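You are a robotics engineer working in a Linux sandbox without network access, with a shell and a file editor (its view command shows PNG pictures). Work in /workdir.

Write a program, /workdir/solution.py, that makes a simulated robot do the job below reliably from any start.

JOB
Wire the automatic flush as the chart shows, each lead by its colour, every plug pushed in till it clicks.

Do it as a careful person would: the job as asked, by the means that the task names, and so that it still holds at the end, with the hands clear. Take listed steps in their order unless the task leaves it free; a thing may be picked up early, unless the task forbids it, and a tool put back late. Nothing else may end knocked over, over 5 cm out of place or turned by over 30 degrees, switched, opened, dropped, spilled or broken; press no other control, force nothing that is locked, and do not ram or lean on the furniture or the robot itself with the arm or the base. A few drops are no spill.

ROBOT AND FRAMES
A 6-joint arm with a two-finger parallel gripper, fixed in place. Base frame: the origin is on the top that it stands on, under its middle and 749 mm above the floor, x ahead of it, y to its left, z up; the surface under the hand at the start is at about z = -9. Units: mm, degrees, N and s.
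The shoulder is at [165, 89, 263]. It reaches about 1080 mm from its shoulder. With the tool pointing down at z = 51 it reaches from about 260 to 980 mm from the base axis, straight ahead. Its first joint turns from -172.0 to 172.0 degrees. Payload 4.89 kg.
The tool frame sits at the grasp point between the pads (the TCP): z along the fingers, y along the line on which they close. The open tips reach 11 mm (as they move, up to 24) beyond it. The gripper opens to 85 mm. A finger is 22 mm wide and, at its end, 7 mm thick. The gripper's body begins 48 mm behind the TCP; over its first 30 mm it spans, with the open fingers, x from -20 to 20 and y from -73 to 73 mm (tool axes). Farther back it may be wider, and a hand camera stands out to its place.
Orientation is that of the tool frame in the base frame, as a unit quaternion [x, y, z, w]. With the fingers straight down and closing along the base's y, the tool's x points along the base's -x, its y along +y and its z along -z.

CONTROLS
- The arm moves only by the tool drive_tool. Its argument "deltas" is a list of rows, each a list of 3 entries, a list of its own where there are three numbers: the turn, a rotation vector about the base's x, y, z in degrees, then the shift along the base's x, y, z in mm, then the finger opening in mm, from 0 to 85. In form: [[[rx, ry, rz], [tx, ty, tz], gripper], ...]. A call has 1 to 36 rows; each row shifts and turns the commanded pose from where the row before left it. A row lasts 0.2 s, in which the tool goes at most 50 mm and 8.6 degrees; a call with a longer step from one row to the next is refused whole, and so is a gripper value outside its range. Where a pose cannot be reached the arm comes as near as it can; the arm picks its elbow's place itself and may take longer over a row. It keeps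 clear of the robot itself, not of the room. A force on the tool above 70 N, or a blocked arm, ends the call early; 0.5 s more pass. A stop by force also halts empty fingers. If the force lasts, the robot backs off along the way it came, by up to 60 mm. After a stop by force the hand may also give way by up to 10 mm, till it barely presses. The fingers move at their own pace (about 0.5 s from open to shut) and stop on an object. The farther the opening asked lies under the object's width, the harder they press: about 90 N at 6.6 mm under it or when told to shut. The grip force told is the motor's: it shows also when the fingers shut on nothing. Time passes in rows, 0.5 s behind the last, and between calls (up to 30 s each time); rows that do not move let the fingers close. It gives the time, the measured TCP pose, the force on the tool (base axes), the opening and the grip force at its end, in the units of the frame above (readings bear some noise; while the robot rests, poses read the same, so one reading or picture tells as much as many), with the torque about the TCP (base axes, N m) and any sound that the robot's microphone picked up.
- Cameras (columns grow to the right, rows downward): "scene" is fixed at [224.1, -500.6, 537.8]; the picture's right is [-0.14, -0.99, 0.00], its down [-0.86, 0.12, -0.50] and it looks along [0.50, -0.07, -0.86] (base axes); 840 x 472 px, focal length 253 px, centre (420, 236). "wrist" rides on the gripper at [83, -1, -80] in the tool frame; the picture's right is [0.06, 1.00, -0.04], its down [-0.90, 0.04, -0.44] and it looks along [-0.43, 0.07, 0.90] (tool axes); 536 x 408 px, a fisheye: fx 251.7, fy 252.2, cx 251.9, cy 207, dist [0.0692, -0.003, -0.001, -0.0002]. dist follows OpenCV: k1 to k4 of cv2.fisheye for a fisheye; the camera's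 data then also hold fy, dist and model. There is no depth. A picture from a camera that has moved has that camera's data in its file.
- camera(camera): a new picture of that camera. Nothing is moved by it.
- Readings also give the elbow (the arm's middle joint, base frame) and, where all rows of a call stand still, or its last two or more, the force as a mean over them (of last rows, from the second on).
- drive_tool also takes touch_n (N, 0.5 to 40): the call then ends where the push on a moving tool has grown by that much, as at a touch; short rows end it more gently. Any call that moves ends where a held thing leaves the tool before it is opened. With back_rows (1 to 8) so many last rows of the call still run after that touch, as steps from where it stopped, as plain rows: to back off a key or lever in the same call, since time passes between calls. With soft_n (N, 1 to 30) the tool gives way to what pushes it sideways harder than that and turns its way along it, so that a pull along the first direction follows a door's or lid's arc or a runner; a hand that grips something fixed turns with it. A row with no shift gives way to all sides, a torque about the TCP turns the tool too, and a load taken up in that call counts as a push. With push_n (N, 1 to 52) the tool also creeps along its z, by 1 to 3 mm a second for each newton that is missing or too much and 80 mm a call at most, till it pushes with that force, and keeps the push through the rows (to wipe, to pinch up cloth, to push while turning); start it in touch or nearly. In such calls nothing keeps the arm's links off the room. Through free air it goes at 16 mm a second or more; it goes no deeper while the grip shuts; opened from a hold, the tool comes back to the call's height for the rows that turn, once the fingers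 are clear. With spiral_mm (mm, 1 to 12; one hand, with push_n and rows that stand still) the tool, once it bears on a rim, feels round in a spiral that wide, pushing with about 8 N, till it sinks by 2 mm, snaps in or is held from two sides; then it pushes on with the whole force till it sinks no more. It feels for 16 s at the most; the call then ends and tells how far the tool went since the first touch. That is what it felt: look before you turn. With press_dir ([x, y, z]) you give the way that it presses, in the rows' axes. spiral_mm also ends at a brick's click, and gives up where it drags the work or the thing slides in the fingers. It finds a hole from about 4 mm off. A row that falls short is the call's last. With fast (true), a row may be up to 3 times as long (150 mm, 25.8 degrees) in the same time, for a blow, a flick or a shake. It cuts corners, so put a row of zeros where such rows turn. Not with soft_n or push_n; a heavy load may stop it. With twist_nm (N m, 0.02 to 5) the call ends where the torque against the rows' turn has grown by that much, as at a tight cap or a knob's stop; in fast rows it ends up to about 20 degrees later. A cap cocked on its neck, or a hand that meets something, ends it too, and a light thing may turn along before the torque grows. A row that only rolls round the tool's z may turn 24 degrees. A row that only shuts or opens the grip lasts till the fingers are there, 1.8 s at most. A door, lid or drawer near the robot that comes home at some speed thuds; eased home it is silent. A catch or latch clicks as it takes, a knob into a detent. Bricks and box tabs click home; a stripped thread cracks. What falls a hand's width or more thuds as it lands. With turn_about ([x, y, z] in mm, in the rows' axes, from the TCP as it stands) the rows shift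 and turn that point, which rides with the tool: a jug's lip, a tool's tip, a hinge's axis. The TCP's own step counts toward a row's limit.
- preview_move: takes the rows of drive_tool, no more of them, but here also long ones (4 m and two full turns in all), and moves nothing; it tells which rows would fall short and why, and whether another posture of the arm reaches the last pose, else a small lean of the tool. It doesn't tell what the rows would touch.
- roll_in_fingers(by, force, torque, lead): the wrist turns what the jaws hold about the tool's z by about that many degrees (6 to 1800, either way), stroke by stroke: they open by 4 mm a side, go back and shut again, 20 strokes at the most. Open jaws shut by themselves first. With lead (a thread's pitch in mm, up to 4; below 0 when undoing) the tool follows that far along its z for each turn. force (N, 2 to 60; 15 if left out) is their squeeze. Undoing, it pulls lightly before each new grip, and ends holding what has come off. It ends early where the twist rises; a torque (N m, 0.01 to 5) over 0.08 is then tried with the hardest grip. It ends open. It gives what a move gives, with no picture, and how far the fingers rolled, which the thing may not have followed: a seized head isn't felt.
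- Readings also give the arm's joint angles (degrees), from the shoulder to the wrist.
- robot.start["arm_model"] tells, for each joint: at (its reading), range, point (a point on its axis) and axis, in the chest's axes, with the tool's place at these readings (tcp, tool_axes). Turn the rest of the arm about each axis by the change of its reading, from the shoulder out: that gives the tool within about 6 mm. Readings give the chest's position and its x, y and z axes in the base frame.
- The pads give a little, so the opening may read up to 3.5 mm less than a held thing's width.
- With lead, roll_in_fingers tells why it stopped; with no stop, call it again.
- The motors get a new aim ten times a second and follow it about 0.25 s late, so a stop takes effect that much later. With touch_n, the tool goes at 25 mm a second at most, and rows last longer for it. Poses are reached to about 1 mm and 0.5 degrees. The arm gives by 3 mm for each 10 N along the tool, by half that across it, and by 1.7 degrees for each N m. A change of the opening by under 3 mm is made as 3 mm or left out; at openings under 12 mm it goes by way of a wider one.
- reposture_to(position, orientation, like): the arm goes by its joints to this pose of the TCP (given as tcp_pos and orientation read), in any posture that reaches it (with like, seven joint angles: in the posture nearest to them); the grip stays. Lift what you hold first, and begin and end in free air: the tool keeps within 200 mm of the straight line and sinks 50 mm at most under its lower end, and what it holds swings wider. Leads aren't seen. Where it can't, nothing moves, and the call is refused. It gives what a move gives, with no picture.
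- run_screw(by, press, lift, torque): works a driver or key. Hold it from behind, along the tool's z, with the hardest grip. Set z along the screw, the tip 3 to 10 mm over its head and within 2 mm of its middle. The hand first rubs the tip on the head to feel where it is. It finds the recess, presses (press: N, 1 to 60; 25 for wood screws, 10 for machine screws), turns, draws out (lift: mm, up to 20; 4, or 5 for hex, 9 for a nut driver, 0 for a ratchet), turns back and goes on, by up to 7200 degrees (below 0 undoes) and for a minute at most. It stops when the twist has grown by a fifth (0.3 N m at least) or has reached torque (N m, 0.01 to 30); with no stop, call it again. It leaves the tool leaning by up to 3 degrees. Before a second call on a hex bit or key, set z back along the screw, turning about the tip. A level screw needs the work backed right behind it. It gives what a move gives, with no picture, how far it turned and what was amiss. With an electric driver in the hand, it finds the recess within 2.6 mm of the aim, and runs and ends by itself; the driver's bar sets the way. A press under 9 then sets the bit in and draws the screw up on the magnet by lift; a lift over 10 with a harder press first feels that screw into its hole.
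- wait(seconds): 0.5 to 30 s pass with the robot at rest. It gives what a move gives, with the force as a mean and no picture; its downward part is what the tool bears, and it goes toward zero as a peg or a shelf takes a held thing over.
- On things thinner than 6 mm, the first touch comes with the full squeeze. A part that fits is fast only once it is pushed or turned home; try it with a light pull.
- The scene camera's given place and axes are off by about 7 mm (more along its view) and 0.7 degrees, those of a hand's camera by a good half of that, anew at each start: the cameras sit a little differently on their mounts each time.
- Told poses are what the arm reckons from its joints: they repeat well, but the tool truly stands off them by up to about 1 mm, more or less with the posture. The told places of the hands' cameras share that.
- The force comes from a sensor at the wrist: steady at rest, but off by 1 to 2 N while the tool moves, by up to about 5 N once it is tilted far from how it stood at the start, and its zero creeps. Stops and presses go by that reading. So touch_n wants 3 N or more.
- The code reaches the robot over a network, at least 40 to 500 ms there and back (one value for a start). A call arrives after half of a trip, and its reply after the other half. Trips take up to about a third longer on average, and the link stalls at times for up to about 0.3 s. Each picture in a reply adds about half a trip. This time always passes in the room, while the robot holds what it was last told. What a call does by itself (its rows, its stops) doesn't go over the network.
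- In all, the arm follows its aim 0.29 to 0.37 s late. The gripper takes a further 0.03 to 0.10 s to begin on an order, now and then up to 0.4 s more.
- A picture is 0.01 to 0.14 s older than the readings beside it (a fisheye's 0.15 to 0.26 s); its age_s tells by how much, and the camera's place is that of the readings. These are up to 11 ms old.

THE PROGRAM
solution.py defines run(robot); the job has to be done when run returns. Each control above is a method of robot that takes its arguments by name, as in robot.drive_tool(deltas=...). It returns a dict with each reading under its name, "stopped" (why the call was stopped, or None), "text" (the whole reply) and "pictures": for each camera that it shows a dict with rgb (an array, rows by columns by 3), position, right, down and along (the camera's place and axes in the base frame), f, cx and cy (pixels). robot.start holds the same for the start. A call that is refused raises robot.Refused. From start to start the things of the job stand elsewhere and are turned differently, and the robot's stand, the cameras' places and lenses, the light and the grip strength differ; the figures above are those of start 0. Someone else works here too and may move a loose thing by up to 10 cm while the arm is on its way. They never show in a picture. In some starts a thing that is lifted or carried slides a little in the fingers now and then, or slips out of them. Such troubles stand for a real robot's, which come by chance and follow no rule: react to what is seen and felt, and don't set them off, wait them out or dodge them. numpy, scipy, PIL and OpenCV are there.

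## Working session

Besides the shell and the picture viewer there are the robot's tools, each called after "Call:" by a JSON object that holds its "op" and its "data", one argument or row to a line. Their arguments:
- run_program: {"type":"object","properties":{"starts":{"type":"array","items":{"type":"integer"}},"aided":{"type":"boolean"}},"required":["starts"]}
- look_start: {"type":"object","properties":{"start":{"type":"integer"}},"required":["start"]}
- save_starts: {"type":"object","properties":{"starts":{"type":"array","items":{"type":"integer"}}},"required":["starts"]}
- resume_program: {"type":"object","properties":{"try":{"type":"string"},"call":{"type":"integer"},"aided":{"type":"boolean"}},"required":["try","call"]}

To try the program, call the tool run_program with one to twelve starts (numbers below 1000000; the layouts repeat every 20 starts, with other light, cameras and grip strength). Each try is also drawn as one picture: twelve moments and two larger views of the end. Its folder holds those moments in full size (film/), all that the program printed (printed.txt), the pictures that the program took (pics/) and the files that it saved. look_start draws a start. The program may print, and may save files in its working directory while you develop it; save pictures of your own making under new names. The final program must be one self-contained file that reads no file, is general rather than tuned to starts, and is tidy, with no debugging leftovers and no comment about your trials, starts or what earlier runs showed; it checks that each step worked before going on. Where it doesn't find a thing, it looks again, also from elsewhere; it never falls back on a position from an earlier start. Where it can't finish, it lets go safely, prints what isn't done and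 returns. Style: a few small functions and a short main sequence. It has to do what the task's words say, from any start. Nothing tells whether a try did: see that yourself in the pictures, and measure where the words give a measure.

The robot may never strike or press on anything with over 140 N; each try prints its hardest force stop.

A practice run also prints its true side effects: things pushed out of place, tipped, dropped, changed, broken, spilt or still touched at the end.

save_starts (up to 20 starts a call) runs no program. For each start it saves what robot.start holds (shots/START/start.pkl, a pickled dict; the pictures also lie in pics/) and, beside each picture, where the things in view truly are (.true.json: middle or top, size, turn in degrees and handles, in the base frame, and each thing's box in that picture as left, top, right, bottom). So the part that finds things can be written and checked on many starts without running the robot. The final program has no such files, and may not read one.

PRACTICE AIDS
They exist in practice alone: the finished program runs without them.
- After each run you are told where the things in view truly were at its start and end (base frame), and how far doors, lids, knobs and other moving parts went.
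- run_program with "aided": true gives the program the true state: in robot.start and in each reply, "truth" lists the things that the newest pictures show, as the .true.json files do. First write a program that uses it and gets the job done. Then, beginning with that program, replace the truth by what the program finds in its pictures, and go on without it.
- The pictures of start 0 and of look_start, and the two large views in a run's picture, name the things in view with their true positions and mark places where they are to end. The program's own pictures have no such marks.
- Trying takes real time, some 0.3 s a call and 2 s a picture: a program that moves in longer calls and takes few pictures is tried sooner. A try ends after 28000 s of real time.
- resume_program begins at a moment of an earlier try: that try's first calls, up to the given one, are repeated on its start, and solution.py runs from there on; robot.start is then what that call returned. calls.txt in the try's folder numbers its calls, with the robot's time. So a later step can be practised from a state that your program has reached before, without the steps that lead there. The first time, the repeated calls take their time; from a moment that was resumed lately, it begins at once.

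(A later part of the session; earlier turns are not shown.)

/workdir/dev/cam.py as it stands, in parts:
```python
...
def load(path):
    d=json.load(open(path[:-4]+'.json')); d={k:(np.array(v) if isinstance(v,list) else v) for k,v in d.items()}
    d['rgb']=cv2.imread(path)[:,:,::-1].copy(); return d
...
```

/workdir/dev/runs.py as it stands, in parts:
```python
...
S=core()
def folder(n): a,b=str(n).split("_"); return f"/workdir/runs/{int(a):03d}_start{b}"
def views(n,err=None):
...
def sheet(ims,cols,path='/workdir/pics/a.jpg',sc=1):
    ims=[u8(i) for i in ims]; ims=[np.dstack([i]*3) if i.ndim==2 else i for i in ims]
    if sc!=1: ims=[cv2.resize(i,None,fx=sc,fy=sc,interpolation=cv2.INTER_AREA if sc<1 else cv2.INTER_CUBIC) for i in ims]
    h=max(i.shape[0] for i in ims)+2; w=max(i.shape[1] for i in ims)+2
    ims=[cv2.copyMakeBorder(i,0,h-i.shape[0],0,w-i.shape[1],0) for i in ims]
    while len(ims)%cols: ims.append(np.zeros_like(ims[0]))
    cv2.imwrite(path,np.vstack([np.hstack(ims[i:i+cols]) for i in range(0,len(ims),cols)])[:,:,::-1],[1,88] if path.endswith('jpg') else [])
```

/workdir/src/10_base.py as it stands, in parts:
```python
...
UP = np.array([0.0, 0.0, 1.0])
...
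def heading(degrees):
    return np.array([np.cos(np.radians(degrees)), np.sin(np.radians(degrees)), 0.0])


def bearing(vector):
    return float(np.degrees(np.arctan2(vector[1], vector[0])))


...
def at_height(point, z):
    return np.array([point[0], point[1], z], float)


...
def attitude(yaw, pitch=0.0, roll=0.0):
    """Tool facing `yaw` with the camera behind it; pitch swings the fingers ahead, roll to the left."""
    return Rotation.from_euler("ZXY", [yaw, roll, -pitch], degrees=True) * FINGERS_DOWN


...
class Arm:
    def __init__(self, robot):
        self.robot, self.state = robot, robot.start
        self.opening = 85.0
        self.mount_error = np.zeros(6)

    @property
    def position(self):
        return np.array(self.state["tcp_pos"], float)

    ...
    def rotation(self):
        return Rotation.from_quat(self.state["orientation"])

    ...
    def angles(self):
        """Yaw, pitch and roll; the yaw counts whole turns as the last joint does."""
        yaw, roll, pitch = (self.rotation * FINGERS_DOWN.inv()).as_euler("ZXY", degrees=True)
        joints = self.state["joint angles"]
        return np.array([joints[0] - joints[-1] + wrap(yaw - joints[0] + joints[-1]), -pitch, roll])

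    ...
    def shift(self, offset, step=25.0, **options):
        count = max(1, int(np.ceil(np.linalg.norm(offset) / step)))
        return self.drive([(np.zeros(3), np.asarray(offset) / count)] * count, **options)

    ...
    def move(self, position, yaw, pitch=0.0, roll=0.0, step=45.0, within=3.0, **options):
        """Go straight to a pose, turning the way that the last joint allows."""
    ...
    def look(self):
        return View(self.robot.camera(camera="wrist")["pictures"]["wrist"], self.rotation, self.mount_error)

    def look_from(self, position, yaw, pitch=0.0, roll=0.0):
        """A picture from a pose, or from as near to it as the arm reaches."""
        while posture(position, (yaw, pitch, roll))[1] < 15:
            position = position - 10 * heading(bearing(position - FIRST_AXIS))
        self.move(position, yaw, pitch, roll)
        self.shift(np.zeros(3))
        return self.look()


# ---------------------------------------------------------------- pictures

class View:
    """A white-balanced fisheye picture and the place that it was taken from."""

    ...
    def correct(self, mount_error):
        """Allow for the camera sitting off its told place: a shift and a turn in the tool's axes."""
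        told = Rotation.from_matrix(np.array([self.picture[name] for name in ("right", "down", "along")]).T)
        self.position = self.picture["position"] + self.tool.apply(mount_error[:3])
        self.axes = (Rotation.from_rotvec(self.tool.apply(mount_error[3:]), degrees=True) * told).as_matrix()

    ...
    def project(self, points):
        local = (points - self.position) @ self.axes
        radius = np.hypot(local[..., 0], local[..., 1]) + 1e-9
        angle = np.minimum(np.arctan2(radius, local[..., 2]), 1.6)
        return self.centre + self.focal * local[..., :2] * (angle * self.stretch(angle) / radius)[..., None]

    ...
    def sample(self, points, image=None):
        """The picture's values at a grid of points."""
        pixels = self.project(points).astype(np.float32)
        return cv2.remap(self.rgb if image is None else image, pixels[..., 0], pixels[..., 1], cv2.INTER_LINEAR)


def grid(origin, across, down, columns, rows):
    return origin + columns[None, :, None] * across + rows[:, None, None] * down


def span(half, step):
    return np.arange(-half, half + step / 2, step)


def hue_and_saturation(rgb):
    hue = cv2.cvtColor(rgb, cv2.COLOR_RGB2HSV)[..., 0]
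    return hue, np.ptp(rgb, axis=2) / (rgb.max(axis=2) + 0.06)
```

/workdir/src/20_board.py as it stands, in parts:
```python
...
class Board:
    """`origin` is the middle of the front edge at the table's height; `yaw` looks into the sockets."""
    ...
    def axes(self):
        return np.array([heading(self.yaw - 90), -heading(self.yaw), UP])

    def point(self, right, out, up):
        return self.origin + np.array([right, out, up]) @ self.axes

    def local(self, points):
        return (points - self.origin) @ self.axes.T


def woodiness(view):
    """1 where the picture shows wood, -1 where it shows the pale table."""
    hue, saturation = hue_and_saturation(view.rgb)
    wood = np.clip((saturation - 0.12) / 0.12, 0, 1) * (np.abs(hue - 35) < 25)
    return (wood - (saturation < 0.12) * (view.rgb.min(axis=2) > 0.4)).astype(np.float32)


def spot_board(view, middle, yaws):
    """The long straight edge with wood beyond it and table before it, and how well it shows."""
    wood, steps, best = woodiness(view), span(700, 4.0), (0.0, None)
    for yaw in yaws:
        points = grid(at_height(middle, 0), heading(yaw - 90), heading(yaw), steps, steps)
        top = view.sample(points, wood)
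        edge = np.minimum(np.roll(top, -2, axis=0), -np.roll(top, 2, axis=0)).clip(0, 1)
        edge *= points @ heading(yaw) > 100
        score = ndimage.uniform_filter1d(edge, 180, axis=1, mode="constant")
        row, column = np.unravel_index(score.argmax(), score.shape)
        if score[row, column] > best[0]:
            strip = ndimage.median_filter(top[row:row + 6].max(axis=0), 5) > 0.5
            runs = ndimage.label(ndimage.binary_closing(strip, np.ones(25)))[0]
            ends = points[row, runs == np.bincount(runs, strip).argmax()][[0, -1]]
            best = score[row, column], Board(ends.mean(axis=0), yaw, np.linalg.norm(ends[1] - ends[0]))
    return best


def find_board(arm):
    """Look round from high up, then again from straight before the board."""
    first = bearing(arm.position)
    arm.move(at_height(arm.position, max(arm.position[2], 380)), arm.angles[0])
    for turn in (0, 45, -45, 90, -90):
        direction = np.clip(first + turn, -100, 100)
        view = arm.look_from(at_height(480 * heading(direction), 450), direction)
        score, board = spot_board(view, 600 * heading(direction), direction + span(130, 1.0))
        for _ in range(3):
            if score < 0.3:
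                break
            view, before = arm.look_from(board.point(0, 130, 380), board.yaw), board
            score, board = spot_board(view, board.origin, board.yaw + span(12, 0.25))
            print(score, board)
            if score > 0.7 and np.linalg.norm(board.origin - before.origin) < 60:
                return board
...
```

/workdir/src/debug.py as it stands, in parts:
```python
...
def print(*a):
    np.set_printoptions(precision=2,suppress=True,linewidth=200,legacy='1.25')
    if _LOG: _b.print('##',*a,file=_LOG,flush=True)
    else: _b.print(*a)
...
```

View /workdir/pics/a.jpg

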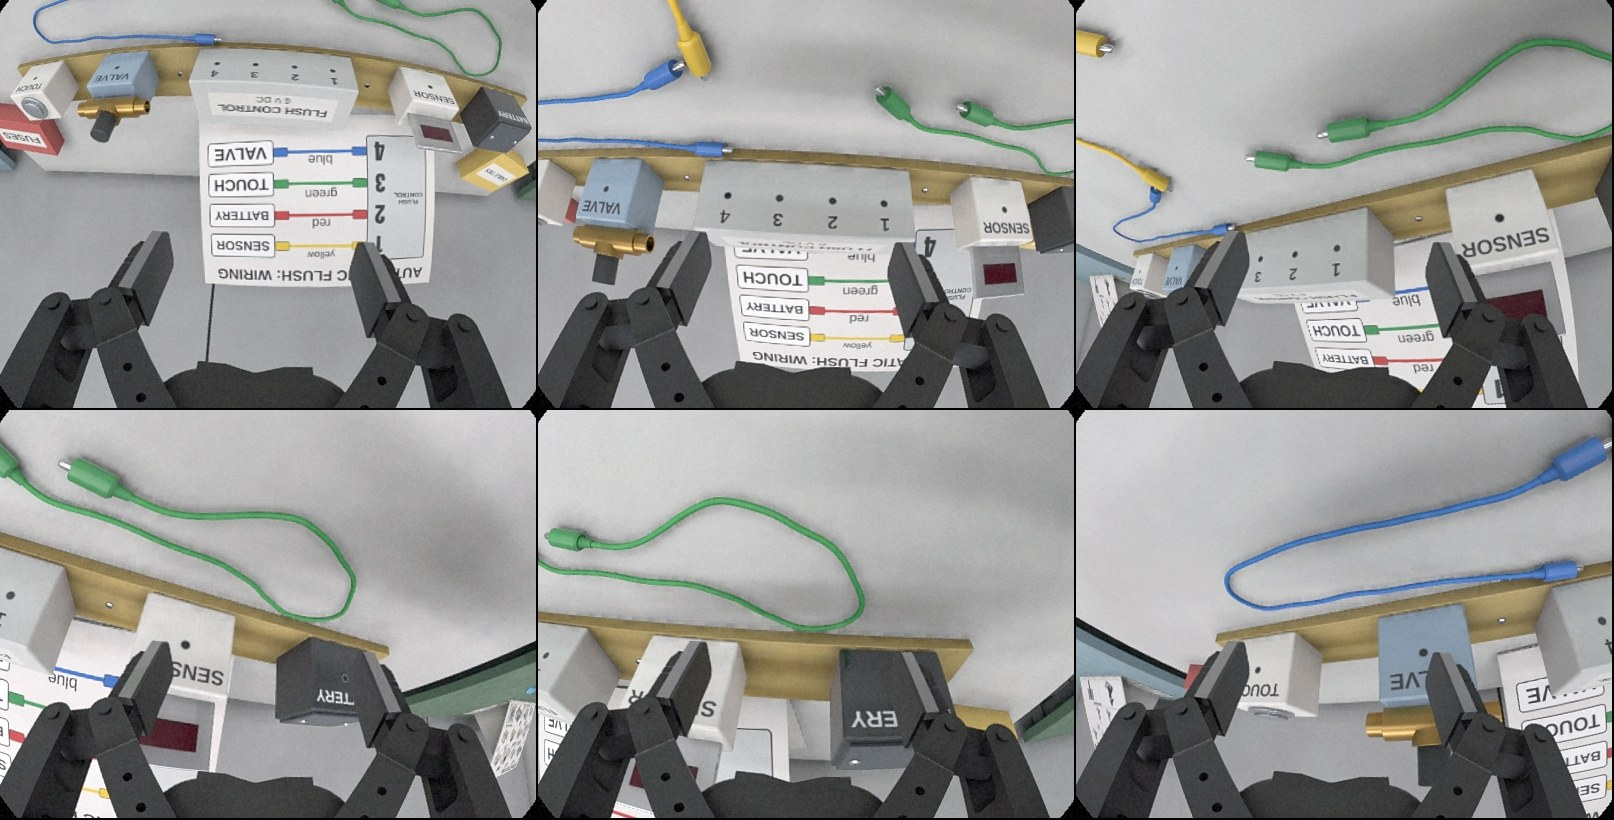

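```bash
cd /workdir; python3 - <<'E'
s=open('src/20_board.py').read()
s=s[:s.index('def woodiness')]+'''def woodiness(view):
    hue, saturation = hue_and_saturation(view.rgb)
    return (np.clip((saturation - 0.10) / 0.15, 0, 1) * (np.abs(hue - 33) < 27)).astype(np.float32)


def plank_score(top):
    """How much wood a strip as wide as the board holds, beginning at each row."""
    inside = ndimage.uniform_filter1d(top, 22, axis=0, origin=-10)
    beside = ndimage.uniform_filter1d(top, 8, axis=0)
    return np.sqrt(inside.clip(0)) - np.roll(beside, 6, axis=0) - np.roll(beside, -28, axis=0)


def edge_score(top):
    return (top - np.roll(top, 2, axis=0)).clip(0)


def spot_board(view, middle, yaws, rate):
    """The long straight strip of wood that faces the robot, and how well it shows."""
    wood, steps, best = woodiness(view), span(700, 4.0), (0.0, None)
    for yaw in yaws:
        points = grid(at_height(middle, 0), heading(yaw - 90), heading(yaw), steps, steps)
        top = view.sample(points, wood)
        score = ndimage.uniform_filter1d(rate(top) * (points @ heading(yaw) > 100), 200, axis=1, mode="constant")
        row, column = np.unravel_index(score.argmax(), score.shape)
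        if score[row, column] > best[0]:
            strip = (top[row:row + 5].max(axis=0) > 0.5) & (np.abs(steps - steps[column]) < 520)
            runs = ndimage.label(ndimage.binary_closing(strip, np.ones(60)) | strip)[0]
            ends = points[row, runs == np.bincount(runs, strip).argmax()][[0, -1]]
            best = score[row, column], Board(ends.mean(axis=0), yaw, np.linalg.norm(ends[1] - ends[0]))
    return best


def find_board(arm):
    """Look round from high up, then again from straight before the board."""
    first = np.clip(bearing(arm.position), -65, 40)
    arm.shift(UP * max(0.0, 380 - arm.position[2]), 45)
    arm.move(at_height(heading(first) * min(np.hypot(*arm.position[:2]), 760), 400), arm.angles[0])
    for direction in [first] + sorted(range(-80, 41, 40), key=lambda other: abs(abs(other - first) - 40)):
        view = arm.look_from(at_height(460 * heading(direction), 480), direction, -10)
        score, board = spot_board(view, 600 * heading(direction), direction + span(130, 2.0), plank_score)
        print('rough', score, board)
        for _ in range(3):
            if score < 0.12:
                break
            view, before = arm.look_from(board.point(0, 190, 370), board.yaw, 10), board
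            score, board = spot_board(view, board.origin, board.yaw + span(20, 0.25), edge_score)
            print(score, board)
            if score > 0.65 and np.linalg.norm(board.origin - before.origin) < 70:
                return board
    return None


'''
open('src/20_board.py','w').write(s)
s=open('src/10_base.py').read()
s=s.replace('''        self.mount_error = np.zeros(6)
''','''        self.mount_error = np.zeros(6)
        camera = robot.start["pictures"]["wrist"]
        self.eye, self.gaze = self.rotation.inv().apply([camera["position"] - self.position, camera["along"]])
''')
s=s.replace('''        return self.look()

''','''        return self.look()

    def look_at(self, target, distance, yaw, pitch=0.0, roll=0.0):
        return self.look_from(target - attitude(yaw, pitch, roll).apply(self.eye + distance * self.gaze),
                              yaw, pitch, roll)

''',1)
open('src/10_base.py','w').write(s)
E
cat > src/t_survey.py <<'E'
def run(robot):
    arm = Arm(robot)
    board = find_board(arm)
    print(board)
    _pickle.dump(vars(board),open('board.pkl','wb'))
    arm.look_from(board.point(0, 70, 290), board.yaw, 40)
    L=board.length*0.35
    for right, turn, pitch, dist in ((0,0,45,230),(0,-40,25,230),(0,0,0,200),(0,40,25,230),
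            (-L,30,30,225),(-L,5,25,200),(-L,-20,15,215),(L,20,15,215),(L,-5,25,200),(L,-30,30,225)):
        arm.look_at(board.point(right, 0, 42), dist, board.yaw + turn, pitch)
    for right in (110,-110):
        arm.look_from(board.point(right, 110, 190), board.yaw, -10)
E
cat src/[0-9]*.py src/t_survey.py src/debug.py > solution.py
cat > /tmp/m.py <<'E'
import sys; sys.path.insert(0,'dev')
from runs import *
for n,k in (('6_4',0),('6_4',1),('6_3',0),('6_0',0),('6_0',1),('6_4',4),('6_4',9)):
    v=views(n)[k]; d=S.bearing(v.position); print(n,k,S.spot_board(v,600*S.heading(d),d+S.span(130,2.),S.plank_score))
E
time python3 /tmp/m.py
```

```text
6_4 0 (0.19243418, Board(origin=array([657.43,  46.21,   0.  ]), yaw=-48.665238341567616, length=556.0))
6_4 1 (0.27484515, Board(origin=array([664.63,  49.52,   0.  ]), yaw=-49.53202478229335, length=864.0000000000001))
6_3 0 (0.4526951, Board(origin=array([ 380.16, -497.17,    0.  ]), yaw=-5.15247874055369, length=756.0))
6_0 0 (0.47481033, Board(origin=array([ 537.28, -385.4 ,    0.  ]), yaw=-86.59020020085327, length=848.0))
6_0 1 (0.4880231, Board(origin=array([ 541.87, -383.69,    0.  ]), yaw=-85.52870634964991, length=852.0000000000001))
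6_4 4 (0.100500636, Board(origin=array([526.99, 176.4 ,   0.  ]), yaw=74.03523935925115, length=87.99999999999993))
6_4 9 (0.090406366, Board(origin=array([645.07, 343.14,   0.  ]), yaw=109.2812451954607, length=35.99999999999998))
real	0m12.750s
user	0m10.857s
sys	0m2.082s
```

Call:
{"op": "run_program", "data": {
  "starts": [40,41,42,43,44,45,6,47,48,49],
  "aided": true
}}

```text
start 40: the program ran to its end; ended at 61 s after 47 calls; force stops 0; side effects: none; picture: runs/007_start40/film.png
truly, at the start (base frame, mm): yellow lead middle [425.0, -259.0, -6.0]; yellow plug middle [571.0, -254.0, -2.0], turned -98.0 degrees; yellow plug middle [563.0, -305.0, -2.0], turned 81.0 degrees; red lead middle [839.0, -68.0, -6.0]; red plug middle [723.0, -91.0, -2.0], turned -72.0 degrees; red plug middle [693.0, -143.0, -2.0], turned -59.0 degrees; green lead middle [831.0, -187.0, -6.0]; green plug middle [673.0, -179.0, -2.0], turned -82.0 degrees; green plug middle [720.0, -279.0, -2.0], turned -85.0 degrees; blue lead middle [306.0, -193.0, -5.0]; blue plug middle [432.0, -158.0, -2.0], turned -124.0 degrees; blue plug middle [455.0, -256.0, -2.0], turned 90.0 degrees; wiring chart middle [517.0, -591.0, 115.0], turned 179.0 degrees
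truly, at the end (base frame, mm): yellow lead middle [425.0, -259.0, -6.0]; yellow plug middle [571.0, -254.0, -2.0], turned -98.0 degrees; yellow plug middle [563.0, -305.0, -2.0], turned 81.0 degrees; red lead middle [839.0, -68.0, -6.0]; red plug middle [723.0, -91.0, -2.0], turned -72.0 degrees; red plug middle [693.0, -143.0, -2.0], turned -59.0 degrees; green lead middle [831.0, -187.0, -6.0]; green plug middle [673.0, -179.0, -2.0], turned -82.0 degrees; green plug middle [720.0, -279.0, -2.0], turned -85.0 degrees; blue lead middle [306.0, -193.0, -5.0]; blue plug middle [432.0, -158.0, -2.0], turned -124.0 degrees; blue plug middle [455.0, -256.0, -2.0], turned 90.0 degrees; wiring chart middle [517.0, -591.0, 115.0], turned 179.0 degrees

start 41: the program ran to its end; ended at 57 s after 47 calls; force stops 0; side effects: none; picture: runs/007_start41/film.png
truly, at the start (base frame, mm): yellow lead middle [420.0, -316.0, -5.0]; yellow plug middle [537.0, -238.0, -1.0], turned -67.0 degrees; yellow plug middle [577.0, -334.0, -1.0], turned 88.0 degrees; red lead middle [750.0, -110.0, -5.0]; red plug middle [588.0, -82.0, -1.0], turned 81.0 degrees; red plug middle [635.0, -170.0, -1.0], turned -84.0 degrees; green lead middle [791.0, -230.0, -5.0]; green plug middle [677.0, -225.0, -1.0], turned 149.0 degrees; green plug middle [643.0, -290.0, -1.0], turned 95.0 degrees; blue lead middle [340.0, -181.0, -5.0]; blue plug middle [505.0, -179.0, -1.0], turned 115.0 degrees; blue plug middle [430.0, -186.0, -1.0], turned -68.0 degrees; wiring chart middle [650.0, -596.0, 128.0], turned -170.0 degrees
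truly, at the end (base frame, mm): yellow lead middle [420.0, -316.0, -5.0]; yellow plug middle [537.0, -238.0, -1.0], turned -67.0 degrees; yellow plug middle [577.0, -334.0, -1.0], turned 88.0 degrees; red lead middle [750.0, -110.0, -5.0]; red plug middle [588.0, -82.0, -1.0], turned 81.0 degrees; red plug middle [635.0, -170.0, -1.0], turned -84.0 degrees; green lead middle [791.0, -230.0, -5.0]; green plug middle [677.0, -225.0, -1.0], turned 149.0 degrees; green plug middle [643.0, -290.0, -1.0], turned 95.0 degrees; blue lead middle [340.0, -181.0, -5.0]; blue plug middle [505.0, -179.0, -1.0], turned 115.0 degrees; blue plug middle [430.0, -186.0, -1.0], turned -68.0 degrees; wiring chart middle [650.0, -596.0, 128.0], turned -170.0 degrees

start 42: the program ran to its end; ended at 68 s after 47 calls; force stops 0; side effects: none; picture: runs/007_start42/film.png
truly, at the start (base frame, mm): yellow lead middle [235.0, -647.0, -1.0]; yellow plug middle [144.0, -533.0, 3.0], turned 28.0 degrees; yellow plug middle [191.0, -508.0, 3.0], turned -152.0 degrees; red lead middle [139.0, -309.0, -1.0]; red plug middle [64.0, -445.0, 3.0], turned -24.0 degrees; red plug middle [176.0, -455.0, 3.0], turned 178.0 degrees; green lead middle [289.0, -374.0, -1.0]; green plug middle [279.0, -489.0, 3.0], turned -20.0 degrees; green plug middle [254.0, -534.0, 3.0], turned 161.0 degrees; blue lead middle [220.0, -722.0, 0.0]; blue plug middle [219.0, -597.0, 3.0], turned -27.0 degrees; blue plug middle [280.0, -573.0, 3.0], turned -30.0 degrees
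truly, at the end (base frame, mm): yellow lead middle [235.0, -647.0, -1.0]; yellow plug middle [144.0, -533.0, 3.0], turned 28.0 degrees; yellow plug middle [191.0, -508.0, 3.0], turned -152.0 degrees; red lead middle [139.0, -309.0, -1.0]; red plug middle [64.0, -445.0, 3.0], turned -24.0 degrees; red plug middle [176.0, -455.0, 3.0], turned 178.0 degrees; green lead middle [289.0, -374.0, -1.0]; green plug middle [279.0, -489.0, 3.0], turned -20.0 degrees; green plug middle [254.0, -534.0, 3.0], turned 161.0 degrees; blue lead middle [220.0, -722.0, 0.0]; blue plug middle [219.0, -597.0, 3.0], turned -27.0 degrees; blue plug middle [280.0, -573.0, 3.0], turned -30.0 degrees; wiring chart middle [591.0, -455.0, 139.0], turned -98.0 degrees

start 43: the program ran to its end; ended at 62 s after 47 calls; force stops 0; side effects: none; picture: runs/007_start43/film.png
truly, at the start (base frame, mm): yellow lead middle [81.0, -628.0, 1.0]; yellow plug middle [141.0, -499.0, 5.0], turned -63.0 degrees; yellow plug middle [244.0, -602.0, 5.0], turned -93.0 degrees; red lead middle [94.0, -314.0, 1.0]; red plug middle [72.0, -467.0, 5.0], turned 21.0 degrees; red plug middle [124.0, -441.0, 5.0], turned -13.0 degrees; green lead middle [335.0, -313.0, 1.0]; green plug middle [311.0, -392.0, 5.0], turned -2.0 degrees; green plug middle [295.0, -483.0, 5.0], turned 134.0 degrees; blue lead middle [295.0, -775.0, 1.0]; blue plug middle [257.0, -635.0, 5.0], turned -159.0 degrees; blue plug middle [351.0, -634.0, 5.0], turned -10.0 degrees; wiring chart middle [594.0, -476.0, 127.0], turned -87.0 degrees
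truly, at the end (base frame, mm): yellow lead middle [81.0, -628.0, 1.0]; yellow plug middle [141.0, -499.0, 5.0], turned -63.0 degrees; yellow plug middle [244.0, -602.0, 5.0], turned -93.0 degrees; red lead middle [94.0, -314.0, 1.0]; red plug middle [72.0, -467.0, 5.0], turned 21.0 degrees; red plug middle [124.0, -441.0, 5.0], turned -13.0 degrees; green lead middle [335.0, -313.0, 1.0]; green plug middle [311.0, -392.0, 5.0], turned -2.0 degrees; green plug middle [295.0, -483.0, 5.0], turned 134.0 degrees; blue lead middle [295.0, -775.0, 1.0]; blue plug middle [257.0, -635.0, 5.0], turned -159.0 degrees; blue plug middle [351.0, -634.0, 5.0], turned -10.0 degrees; wiring chart middle [594.0, -476.0, 127.0], turned -87.0 degrees

start 44: the program ran to its end; ended at 53 s after 47 calls; force stops 0; side effects: none; picture: runs/007_start44/film.png
truly, at the start (base frame, mm): yellow lead middle [448.0, 148.0, -2.0]; yellow plug middle [552.0, 171.0, 1.0], turned 83.0 degrees; yellow plug middle [601.0, 204.0, 1.0], turned 95.0 degrees; red lead middle [581.0, 335.0, -4.0]; red plug middle [443.0, 269.0, 1.0], turned 122.0 degrees; red plug middle [495.0, 223.0, 1.0], turned 147.0 degrees; green lead middle [687.0, 247.0, -4.0]; green plug middle [656.0, 106.0, 1.0], turned -9.0 degrees; green plug middle [676.0, 102.0, 1.0], turned 167.0 degrees; blue lead middle [371.0, -83.0, -4.0]; blue plug middle [463.0, 14.0, 1.0], turned 135.0 degrees; blue plug middle [495.0, 8.0, 1.0], turned -42.0 degrees
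truly, at the end (base frame, mm): yellow lead middle [448.0, 148.0, -2.0]; yellow plug middle [552.0, 171.0, 1.0], turned 83.0 degrees; yellow plug middle [601.0, 204.0, 1.0], turned 95.0 degrees; red lead middle [581.0, 335.0, -4.0]; red plug middle [443.0, 269.0, 1.0], turned 122.0 degrees; red plug middle [495.0, 223.0, 1.0], turned 147.0 degrees; green lead middle [687.0, 247.0, -4.0]; green plug middle [656.0, 106.0, 1.0], turned -9.0 degrees; green plug middle [676.0, 102.0, 1.0], turned 167.0 degrees; blue lead middle [371.0, -83.0, -4.0]; blue plug middle [463.0, 14.0, 1.0], turned 135.0 degrees; blue plug middle [495.0, 8.0, 1.0], turned -42.0 degrees; wiring chart middle [820.0, -131.0, 120.0], turned -138.0 degrees

start 45: the program ran to its end; ended at 54 s after 47 calls; force stops 0; side effects: none; picture: runs/007_start45/film.png
truly, at the start (base frame, mm): yellow lead middle [172.0, -681.0, 2.0]; yellow plug middle [183.0, -535.0, 6.0], turned -9.0 degrees; yellow plug middle [260.0, -561.0, 6.0], turned 152.0 degrees; red lead middle [170.0, -233.0, 2.0]; red plug middle [148.0, -358.0, 6.0], turned -157.0 degrees; red plug middle [250.0, -380.0, 6.0], turned -157.0 degrees; green lead middle [316.0, -336.0, 2.0]; green plug middle [277.0, -431.0, 6.0], turned -165.0 degrees; green plug middle [285.0, -505.0, 6.0], turned 161.0 degrees; blue lead middle [335.0, -842.0, 3.0]; blue plug middle [334.0, -691.0, 6.0], turned -53.0 degrees; blue plug middle [332.0, -719.0, 6.0], turned 18.0 degrees; wiring chart middle [618.0, -524.0, 137.0], turned -92.0 degrees
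truly, at the end (base frame, mm): yellow lead middle [172.0, -681.0, 2.0]; yellow plug middle [183.0, -535.0, 6.0], turned -9.0 degrees; yellow plug middle [260.0, -561.0, 6.0], turned 152.0 degrees; red lead middle [170.0, -233.0, 2.0]; red plug middle [148.0, -358.0, 6.0], turned -157.0 degrees; red plug middle [250.0, -380.0, 6.0], turned -157.0 degrees; green lead middle [316.0, -336.0, 2.0]; green plug middle [277.0, -431.0, 6.0], turned -165.0 degrees; green plug middle [285.0, -505.0, 6.0], turned 161.0 degrees; blue lead middle [335.0, -842.0, 3.0]; blue plug middle [334.0, -691.0, 6.0], turned -53.0 degrees; blue plug middle [332.0, -719.0, 6.0], turned 18.0 degrees; wiring chart middle [618.0, -524.0, 137.0], turned -92.0 degrees

start 6: the program ran to its end; ended at 56 s after 47 calls; force stops 0; side effects: none; picture: runs/007_start6/film.png
truly, at the start (base frame, mm): yellow lead middle [235.0, -644.0, 3.0]; yellow plug middle [193.0, -472.0, 6.0], turned 6.0 degrees; yellow plug middle [303.0, -538.0, 6.0], turned -11.0 degrees; red lead middle [226.0, -282.0, 2.0]; red plug middle [157.0, -391.0, 6.0], turned -38.0 degrees; red plug middle [231.0, -444.0, 6.0], turned -179.0 degrees; green lead middle [310.0, -300.0, 2.0]; green plug middle [264.0, -450.0, 6.0], turned -1.0 degrees; green plug middle [331.0, -434.0, 6.0], turned -16.0 degrees; blue lead middle [240.0, -810.0, 3.0]; blue plug middle [243.0, -666.0, 6.0], turned -163.0 degrees; blue plug middle [265.0, -677.0, 7.0], turned -56.0 degrees
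truly, at the end (base frame, mm): yellow lead middle [235.0, -644.0, 3.0]; yellow plug middle [193.0, -472.0, 6.0], turned 6.0 degrees; yellow plug middle [303.0, -538.0, 6.0], turned -11.0 degrees; red lead middle [226.0, -282.0, 2.0]; red plug middle [157.0, -391.0, 6.0], turned -38.0 degrees; red plug middle [231.0, -444.0, 6.0], turned -179.0 degrees; green lead middle [310.0, -300.0, 2.0]; green plug middle [264.0, -450.0, 6.0], turned -1.0 degrees; green plug middle [331.0, -434.0, 6.0], turned -16.0 degrees; blue lead middle [240.0, -810.0, 3.0]; blue plug middle [243.0, -666.0, 6.0], turned -163.0 degrees; blue plug middle [265.0, -677.0, 7.0], turned -56.0 degrees; wiring chart middle [608.0, -588.0, 131.0], turned -86.0 degrees

start 47: the program ran to its end; ended at 66 s after 50 calls; force stops 0; side effects: none; picture: runs/007_start47/film.png
truly, at the start (base frame, mm): yellow lead middle [188.0, -709.0, -6.0]; yellow plug middle [84.0, -614.0, -2.0], turned -126.0 degrees; yellow plug middle [183.0, -550.0, -2.0], turned 12.0 degrees; red lead middle [204.0, -328.0, -6.0]; red plug middle [130.0, -425.0, -2.0], turned -179.0 degrees; red plug middle [180.0, -488.0, -2.0], turned -45.0 degrees; green lead middle [271.0, -411.0, -5.0]; green plug middle [284.0, -487.0, -2.0], turned 38.0 degrees; green plug middle [250.0, -589.0, -2.0], turned -179.0 degrees; blue lead middle [209.0, -833.0, -5.0]; blue plug middle [259.0, -706.0, -2.0], turned -62.0 degrees; blue plug middle [346.0, -750.0, -2.0], turned -35.0 degrees; carton of cable ties middle [607.0, -61.0, 50.0], turned -80.0 degrees; wiring chart middle [608.0, -543.0, 122.0], turned -90.0 degrees
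truly, at the end (base frame, mm): yellow lead middle [188.0, -709.0, -6.0]; yellow plug middle [84.0, -614.0, -2.0], turned -126.0 degrees; yellow plug middle [183.0, -550.0, -2.0], turned 12.0 degrees; red lead middle [204.0, -328.0, -6.0]; red plug middle [130.0, -425.0, -2.0], turned -179.0 degrees; red plug middle [180.0, -488.0, -2.0], turned -45.0 degrees; green lead middle [271.0, -411.0, -5.0]; green plug middle [284.0, -487.0, -2.0], turned 38.0 degrees; green plug middle [250.0, -589.0, -2.0], turned -179.0 degrees; blue lead middle [209.0, -833.0, -5.0]; blue plug middle [259.0, -706.0, -2.0], turned -62.0 degrees; blue plug middle [346.0, -750.0, -2.0], turned -35.0 degrees; wiring chart middle [608.0, -543.0, 122.0], turned -90.0 degrees

start 48: the program ran to its end; ended at 74 s after 50 calls; force stops 0; side effects: none; picture: runs/007_start48/film.png
truly, at the start (base frame, mm): yellow lead middle [381.0, -258.0, -4.0]; yellow plug middle [520.0, -212.0, 0.0], turned 98.0 degrees; yellow plug middle [528.0, -265.0, -1.0], turned 98.0 degrees; red lead middle [729.0, -152.0, -5.0]; red plug middle [649.0, -35.0, 0.0], turned 50.0 degrees; red plug middle [594.0, -78.0, 0.0], turned 64.0 degrees; green lead middle [815.0, -282.0, -5.0]; green plug middle [677.0, -226.0, 0.0], turned -105.0 degrees; green plug middle [668.0, -289.0, 0.0], turned 86.0 degrees; blue lead middle [318.0, -290.0, -2.0]; blue plug middle [426.0, -188.0, -1.0], turned 127.0 degrees; blue plug middle [477.0, -313.0, -1.0], turned 84.0 degrees; wiring chart middle [652.0, -571.0, 123.0], turned -175.0 degrees
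truly, at the end (base frame, mm): yellow lead middle [381.0, -258.0, -4.0]; yellow plug middle [520.0, -212.0, 0.0], turned 98.0 degrees; yellow plug middle [528.0, -265.0, -1.0], turned 98.0 degrees; red lead middle [729.0, -152.0, -5.0]; red plug middle [649.0, -35.0, 0.0], turned 50.0 degrees; red plug middle [594.0, -78.0, 0.0], turned 64.0 degrees; green lead middle [815.0, -282.0, -5.0]; green plug middle [677.0, -226.0, 0.0], turned -105.0 degrees; green plug middle [668.0, -289.0, 0.0], turned 86.0 degrees; blue lead middle [318.0, -290.0, -2.0]; blue plug middle [426.0, -188.0, -1.0], turned 127.0 degrees; blue plug middle [477.0, -313.0, -1.0], turned 84.0 degrees; wiring chart middle [652.0, -571.0, 123.0], turned -175.0 degrees

start 49: the program ran to its end; ended at 58 s after 50 calls; force stops 0; side effects: none; picture: runs/007_start49/film.png
truly, at the start (base frame, mm): yellow lead middle [214.0, -603.0, 2.0]; yellow plug middle [191.0, -451.0, 7.0], turned 6.0 degrees; yellow plug middle [272.0, -472.0, 7.0], turned -17.0 degrees; red lead middle [110.0, -431.0, 2.0]; red plug middle [57.0, -575.0, 7.0], turned 151.0 degrees; red plug middle [112.0, -565.0, 7.0], turned -23.0 degrees; green lead middle [329.0, -395.0, 2.0]; green plug middle [294.0, -530.0, 7.0], turned 175.0 degrees; green plug middle [308.0, -541.0, 7.0], turned -16.0 degrees; blue lead middle [256.0, -779.0, 2.0]; blue plug middle [315.0, -642.0, 7.0], turned 139.0 degrees; blue plug middle [332.0, -676.0, 7.0], turned -172.0 degrees; wiring chart middle [609.0, -594.0, 126.0], turned -90.0 degrees
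truly, at the end (base frame, mm): yellow lead middle [214.0, -603.0, 2.0]; yellow plug middle [191.0, -451.0, 7.0], turned 6.0 degrees; yellow plug middle [272.0, -472.0, 7.0], turned -17.0 degrees; red lead middle [110.0, -431.0, 2.0]; red plug middle [57.0, -575.0, 7.0], turned 151.0 degrees; red plug middle [112.0, -565.0, 7.0], turned -23.0 degrees; green lead middle [329.0, -395.0, 2.0]; green plug middle [294.0, -530.0, 7.0], turned 175.0 degrees; green plug middle [308.0, -541.0, 7.0], turned -16.0 degrees; blue lead middle [256.0, -779.0, 2.0]; blue plug middle [315.0, -642.0, 7.0], turned 139.0 degrees; blue plug middle [332.0, -676.0, 7.0], turned -172.0 degrees; wiring chart middle [609.0, -594.0, 126.0], turned -90.0 degrees
```

```bash
cd /workdir; for d in $(ls -d runs/* | tail -10); do echo $d $(grep -E '##' $d/log.txt | sed -E 's/Board\(origin=array//; s/(\.[0-9]{2})[0-9]+/\1/g' | head -n -1| tr -s ' '); grep -E "reach|stop" $d/log.txt | cut -c1-250 | head -2; done
```

```text
runs/007_start40 ## rough 0.37 ([ 493.51, -383.46, 0. ]), yaw=-84.16, length=760.00) ## 0.92 ([ 543.35, -379.47, 0. ]), yaw=-85.41, length=851.99)
runs/007_start41 ## rough 0.36 ([ 559.41, -366.46, 0. ]), yaw=-83.27, length=840.0) ## 0.99 ([ 557.02, -362.68, 0. ]), yaw=-84.27, length=851.99)
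runs/007_start42 ## rough 0.42 ([ 361.51, -549.21, 0. ]), yaw=-5.0, length=863.99) ## 0.92 ([ 357.16, -552.83, 0. ]), yaw=-5.25, length=872.0)
runs/007_start43 ## rough 0.49 ([ 374.28, -547.5 , 0. ]), yaw=-5.54, length=872.0) ## 0.95 ([ 370.5 , -545.11, 0. ]), yaw=-5.79, length=876.00)
runs/007_start44 ## rough 0.39 ([669.41, 47.37, 0. ]), yaw=-50.08, length=863.99) ## 0.88 ([661.77, 40.92, 0. ]), yaw=-49.83, length=868.0)
runs/007_start45 ## rough 0.50 ([ 373.78, -552.14, 0. ]), yaw=-0.71, length=860.0) ## 0.99 ([ 373.61, -562.14, 0. ]), yaw=-0.96, length=868.0)
runs/007_start47 ## rough 0.44 ([ 388.5 , -286.27, 0. ]), yaw=-0.62, length=324.0) ## 0.94 ([ 379.34, -548.15, 0. ]), yaw=-1.12, length=851.99) ## 0.98 ([ 379.34, -548.15, 0. ]), yaw=-1.12, length=856.0)
runs/007_start48 ## rough 0.34 ([ 287.03, -395.37, 0. ]), yaw=-87.94, length=320.0) ## 0.79 ([ 552.49, -376.68, 0. ]), yaw=-87.69, length=852.00) ## 0.71 ([ 554.35, -372.62, 0. ]), yaw=-87.94, length=852.00)
runs/007_start49 ## rough 0.26 ([ 385.05, -281.29, 0. ]), yaw=-2.60, length=327.99) ## 0.87 ([ 373.56, -549.07, 0. ]), yaw=-1.60, length=864.00) ## 0.88 ([ 373.56, -549.07, 0. ]), yaw=-1.60, length=864.00)
runs/007_start6 ## rough 0.45 ([ 389.9 , -526.16, 0. ]), yaw=-1.0, length=880.00) ## 0.97 ([ 389.98, -524.16, 0. ]), yaw=-2.25, length=883.99)
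```

```bash
cd /workdir; cat >> dev/runs.py <<'E'
def board(n): return S.Board(**pickle.load(open(folder(n)+'/board.pkl','rb')))
def batch(k): return [f"{k}_{d.split('start')[1]}" for d in sorted(glob.glob(f'/workdir/runs/{k:03d}_*'))]
E
cat > /tmp/m.py <<'E'
import sys; sys.path.insert(0,'dev')
from runs import *
ims=[]
for n in batch(7):
    V=views(n)[-12:]; b=board(n); row=[]
    for k,u,h in ((5,-300,130),(0,0,110),(8,300,130)):
        im=V[k].sample(S.grid(b.point(u,-6,45),b.axes[0],-S.UP,S.span(h,.5),S.span(38,.5)))
        row.append(im**.55)
    ims.append(np.hstack(row))
sheet(ims[:8],1)
E
python3 /tmp/m.py
```

```text
(no output)
```

View /workdir/pics/a.jpg

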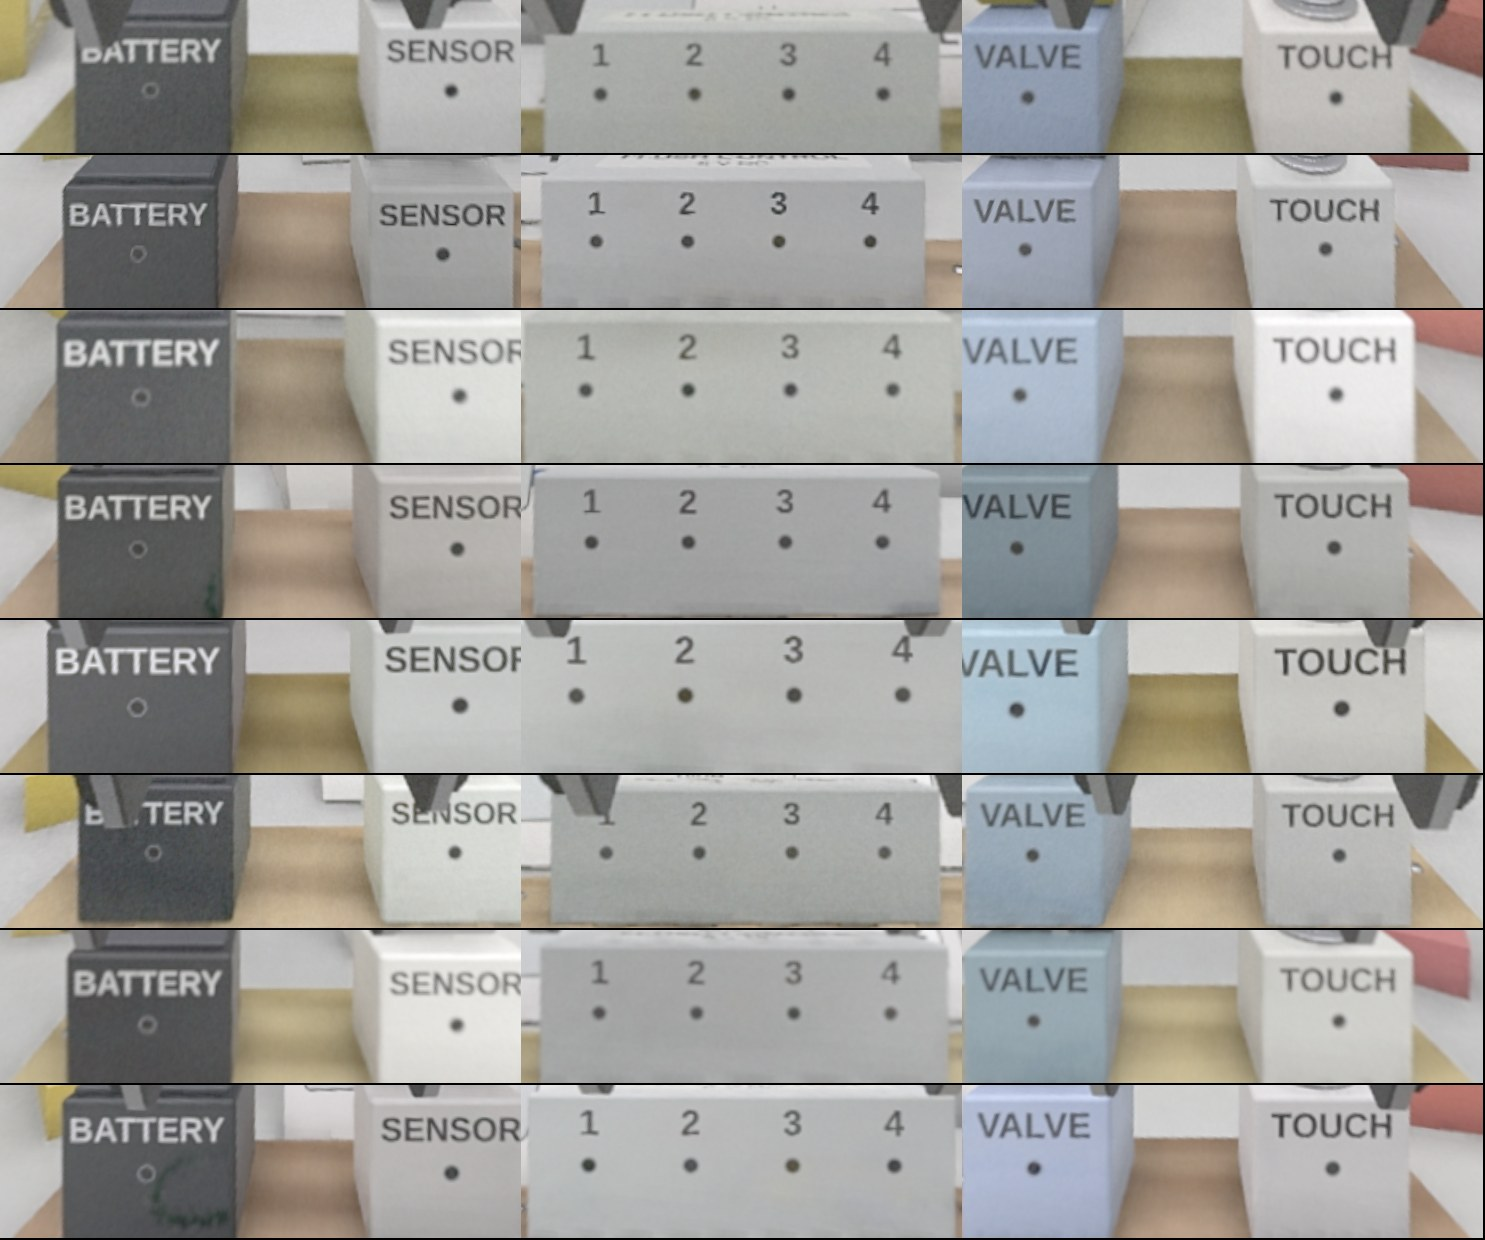

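```bash
cd /workdir; cat > src/30_sockets.py <<'E'
# ---------------------------------------------------------------- the sockets

def socket_templates():
    """A dark hole in a pale case, and a bright rim in a dark one, at 0.5 mm a pixel."""
    radius = np.hypot(*np.meshgrid(span(8, 0.5), span(8, 0.5)))
    hole = -np.clip((3.2 - radius) / 2.0 + 0.5, 0, 1)
    return hole.astype(np.float32), (np.exp(-(radius - 3.5) ** 2 / 1.4) + 0.3 * hole).astype(np.float32)


def peak(score):
    """Column and row of the highest value, to a fraction of a pixel."""
    padded = np.pad(score, 1, mode="reflect")
    row, column = np.unravel_index(score.argmax(), score.shape)
    lines = padded[row + 1, column:column + 3], padded[row:row + 3, column + 1]
    return np.array([column, row]) + [(a - c) / (2 * min(a - 2 * b + c, -1e-9)) for a, b, c in lines]


def spot_sockets(view, board, middle, wide, high, count=1):
    """The likeliest sockets on the upright plane through `middle`."""
    points = grid(middle, board.axes[0], UP, span(wide + 8, 0.5), span(high + 8, 0.5))
    grey = cv2.GaussianBlur(np.sqrt(view.sample(points).mean(axis=2)), (0, 0), 0.8)
    score = np.max([cv2.matchTemplate(grey, shape, cv2.TM_CCOEFF_NORMED) for shape in socket_templates()], axis=0)
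    found = []
    while len(found) < count and score.max() > 0.68:
        column, row = peak(score)
        found.append(middle + (column / 2 - wide) * board.axes[0] + (row / 2 - high) * UP)
        score[:, max(0, int(column) - 60):int(column) + 60] = 0
    return sorted(found, key=lambda point: point @ board.axes[0])


def triangulate(arm, board, views, sockets):
    """Fit the sockets and the camera's mounting to all views; None unless each shows in three of them."""
    for radius in (14, 4):
        seen = [(view, index, view.project(point)) for view in views for index, socket in enumerate(sockets)
                if np.linalg.norm(socket - view.position) < 330
                for point in spot_sockets(view, board, socket, radius, radius)]

        def misfit(values):
            for view in views:
                view.correct(values[:6])
            places = values[6:].reshape(-1, 3)
            return np.concatenate([view.project(places[index]) - pixel for view, index, pixel in seen]
                                  + [values[:3] / 10, values[3:6], (values[6:] - np.ravel(sockets)) / 1000])

        fit = least_squares(misfit, np.r_[arm.mount_error, np.ravel(sockets)], loss="soft_l1", f_scale=0.5)
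        errors = np.linalg.norm(misfit(fit.x)[:2 * len(seen)].reshape(-1, 2), axis=1)
        sockets = fit.x[6:].reshape(-1, 3)
    support = np.bincount([index for _, index, _ in seen], errors < 1.5, len(sockets))
    print('mount', fit.x[:6], 'rms', np.sqrt(np.mean(errors ** 2)).round(2), errors.max().round(2), support)
    if support.min() < 3:
        return None
    arm.mount_error = fit.x[:6]
    return sockets


E
cat > /tmp/m.py <<'E'
import sys; sys.path.insert(0,'dev')
from runs import *
out={}
for n in batch(7):
    V=views(n)[-12:]; b=board(n); so=[]
    for k,u,c in ((5,-300,2),(0,0,4),(8,300,2)):
        so+=S.spot_sockets(V[k],b,b.point(u,-6,42),125,25,c)
    arm=types.SimpleNamespace(mount_error=np.zeros(6))
    print(n,len(so),end=' ')
    so=S.triangulate(arm,b,V[:10],so)
    if so is None: continue
    L=b.local(so); print(np.round(L.T,1)); out[n]=(arm.mount_error,so)
    t=[x for x in V[-1].rec['truth'] if 'plug' in x['name']]; print(np.median([x['foot_top_z'][0] for x in t]),t[0]['size'])
pickle.dump(out,open('dev/cal7.pkl','wb'))
E
time python3 /tmp/m.py
```

```text
7_40 8 mount [-2.48 -0.5   0.13 -0.03 -0.41  0.24] rms 0.15 0.31 [3. 6. 5. 4. 4. 5. 4. 3.]
[[-354.7 -204.5  -69.5  -22.7   24.1   70.9  205.7  355.9]
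 [  -9.8   -8.2   -7.7   -7.3   -6.9   -6.5   -5.4   -4.3]
 [  40.    40.1   39.9   39.9   39.8   39.9   39.8   39.8]]
-9.0 [14.0, 14.0, 45.0]
7_41 8 mount [ 6.04  3.06 -8.3  -0.13  0.3  -0.24] rms 0.2 0.39 [3. 6. 5. 4. 4. 5. 6. 3.]
[[-363.1 -213.1  -76.5  -30.8   14.9   60.4  196.9  346.9]
 [   6.2    6.3    4.7    4.6    4.5    4.4    4.1    3.3]
 [  39.8   40.4   40.    40.3   40.5   40.6   40.4   40.4]]
-8.0 [13.0, 13.0, 44.0]
7_42 8 mount [-0.33 -0.48  2.86 -0.04 -0.4   0.02] rms 0.11 0.19 [3. 6. 5. 4. 4. 4. 6. 3.]
[[-356.2 -206.3  -74.8  -25.7   23.4   72.3  203.7  353.7]
 [   0.4    0.1    0.1    0.1    0.    -0.1   -0.5   -0.7]
 [  46.5   46.7   46.6   46.7   46.8   46.8   46.7   46.8]]
-5.0 [14.0, 14.0, 48.0]
7_43 8 mount [-1.2  -2.    2.12 -0.18 -0.12 -0.08] rms 0.17 0.3 [3. 6. 5. 4. 4. 4. 6. 3.]
[[-356.6 -206.3  -71.1  -24.5   22.    68.4  203.5  353.7]
 [   0.9    1.4    0.8    0.7    0.8    0.8    0.8    0.5]
 [  46.7   47.1   47.2   47.2   47.3   47.3   47.2   47.3]]
-2.0 [14.0, 14.0, 45.0]
7_44 8 mount [ 3.62 -0.01  0.03 -0.47  0.25  0.01] rms 0.21 0.59 [3. 3. 4. 4. 4. 3. 6. 3.]
[[-357.6 -207.2  -79.3  -28.1   23.2   74.3  202.1  352.6]
 [   9.8    8.8   10.4   10.2   10.     9.7   10.2    9.5]
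 [  45.9   45.4   45.7   45.6   45.4   45.2   46.    45.2]]
-7.0 [15.0, 15.0, 49.0]
7_45 8 mount [ 1.51  5.23 -0.33  0.17 -0.81  0.21] rms 0.21 0.42 [3. 6. 4. 4. 4. 5. 5. 3.]
[[-357.3 -207.3  -71.4  -25.4   20.8   66.7  202.6  352.7]
 [  -5.2   -4.2   -4.3   -4.2   -4.1   -3.8   -3.3   -2.8]
 [  47.1   47.3   47.2   47.2   47.2   47.2   47.1   47.3]]
-1.0 [13.0, 13.0, 45.0]
7_47 8 mount [ 6.37  5.39 -4.8   0.17  0.12 -0.14] rms 0.3 1.23 [3. 6. 6. 4. 4. 5. 6. 3.]
[[-358.8 -208.9  -75.4  -27.5   20.2   67.9  201.1  351.1]
 [   8.3    7.2    6.     6.     5.7    5.7    4.9    3.8]
 [  41.4   41.2   40.6   40.9   40.9   41.1   41.    40.8]]
-9.5 [14.0, 14.0, 46.0]
7_48 8 mount [ 3.61 -0.57 -6.   -0.04  0.06 -0.27] rms 0.26 1.14 [3. 6. 5. 4. 4. 6. 5. 3.]
[[-355.1 -205.1  -76.4  -25.5   25.4   76.3  204.9  355. ]
 [   3.5    2.     1.7    1.3    1.     0.7   -0.5   -1.5]
 [  44.8   44.7   44.5   44.5   44.4   44.3   44.5   44.4]]
-8.0 [15.0, 15.0, 49.0]
7_49 8 mount [-5.06  1.55 -7.11 -0.52  0.38  0.05] rms 0.19 0.51 [3. 6. 5. 4. 4. 6. 6. 3.]
[[-364.3 -214.4  -82.7  -33.7   15.3   64.1  195.6  345.7]
 [   0.5    1.     1.4    1.6    1.8    2.1    2.3    3. ]
 [  50.2   50.4   50.1   50.2   50.3   50.4   50.2   50.4]]
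-1.0 [14.0, 14.0, 47.0]
7_6 8 mount [-2.49  4.58  2.24 -0.15  0.24  0.05] rms 0.24 0.67 [3. 3. 5. 4. 4. 4. 6. 3.]
[[-358.4 -208.   -76.5  -27.7   21.3   70.3  201.5  351.9]
 [   2.4    3.1    3.7    3.6    3.6    3.6    4.6    4.6]
 [  49.6   49.7   49.7   49.7   49.5   49.5   50.2   49.5]]
-1.0 [14.0, 14.0, 47.0]
real	0m11.342s
user	0m11.386s
sys	0m0.128s
```

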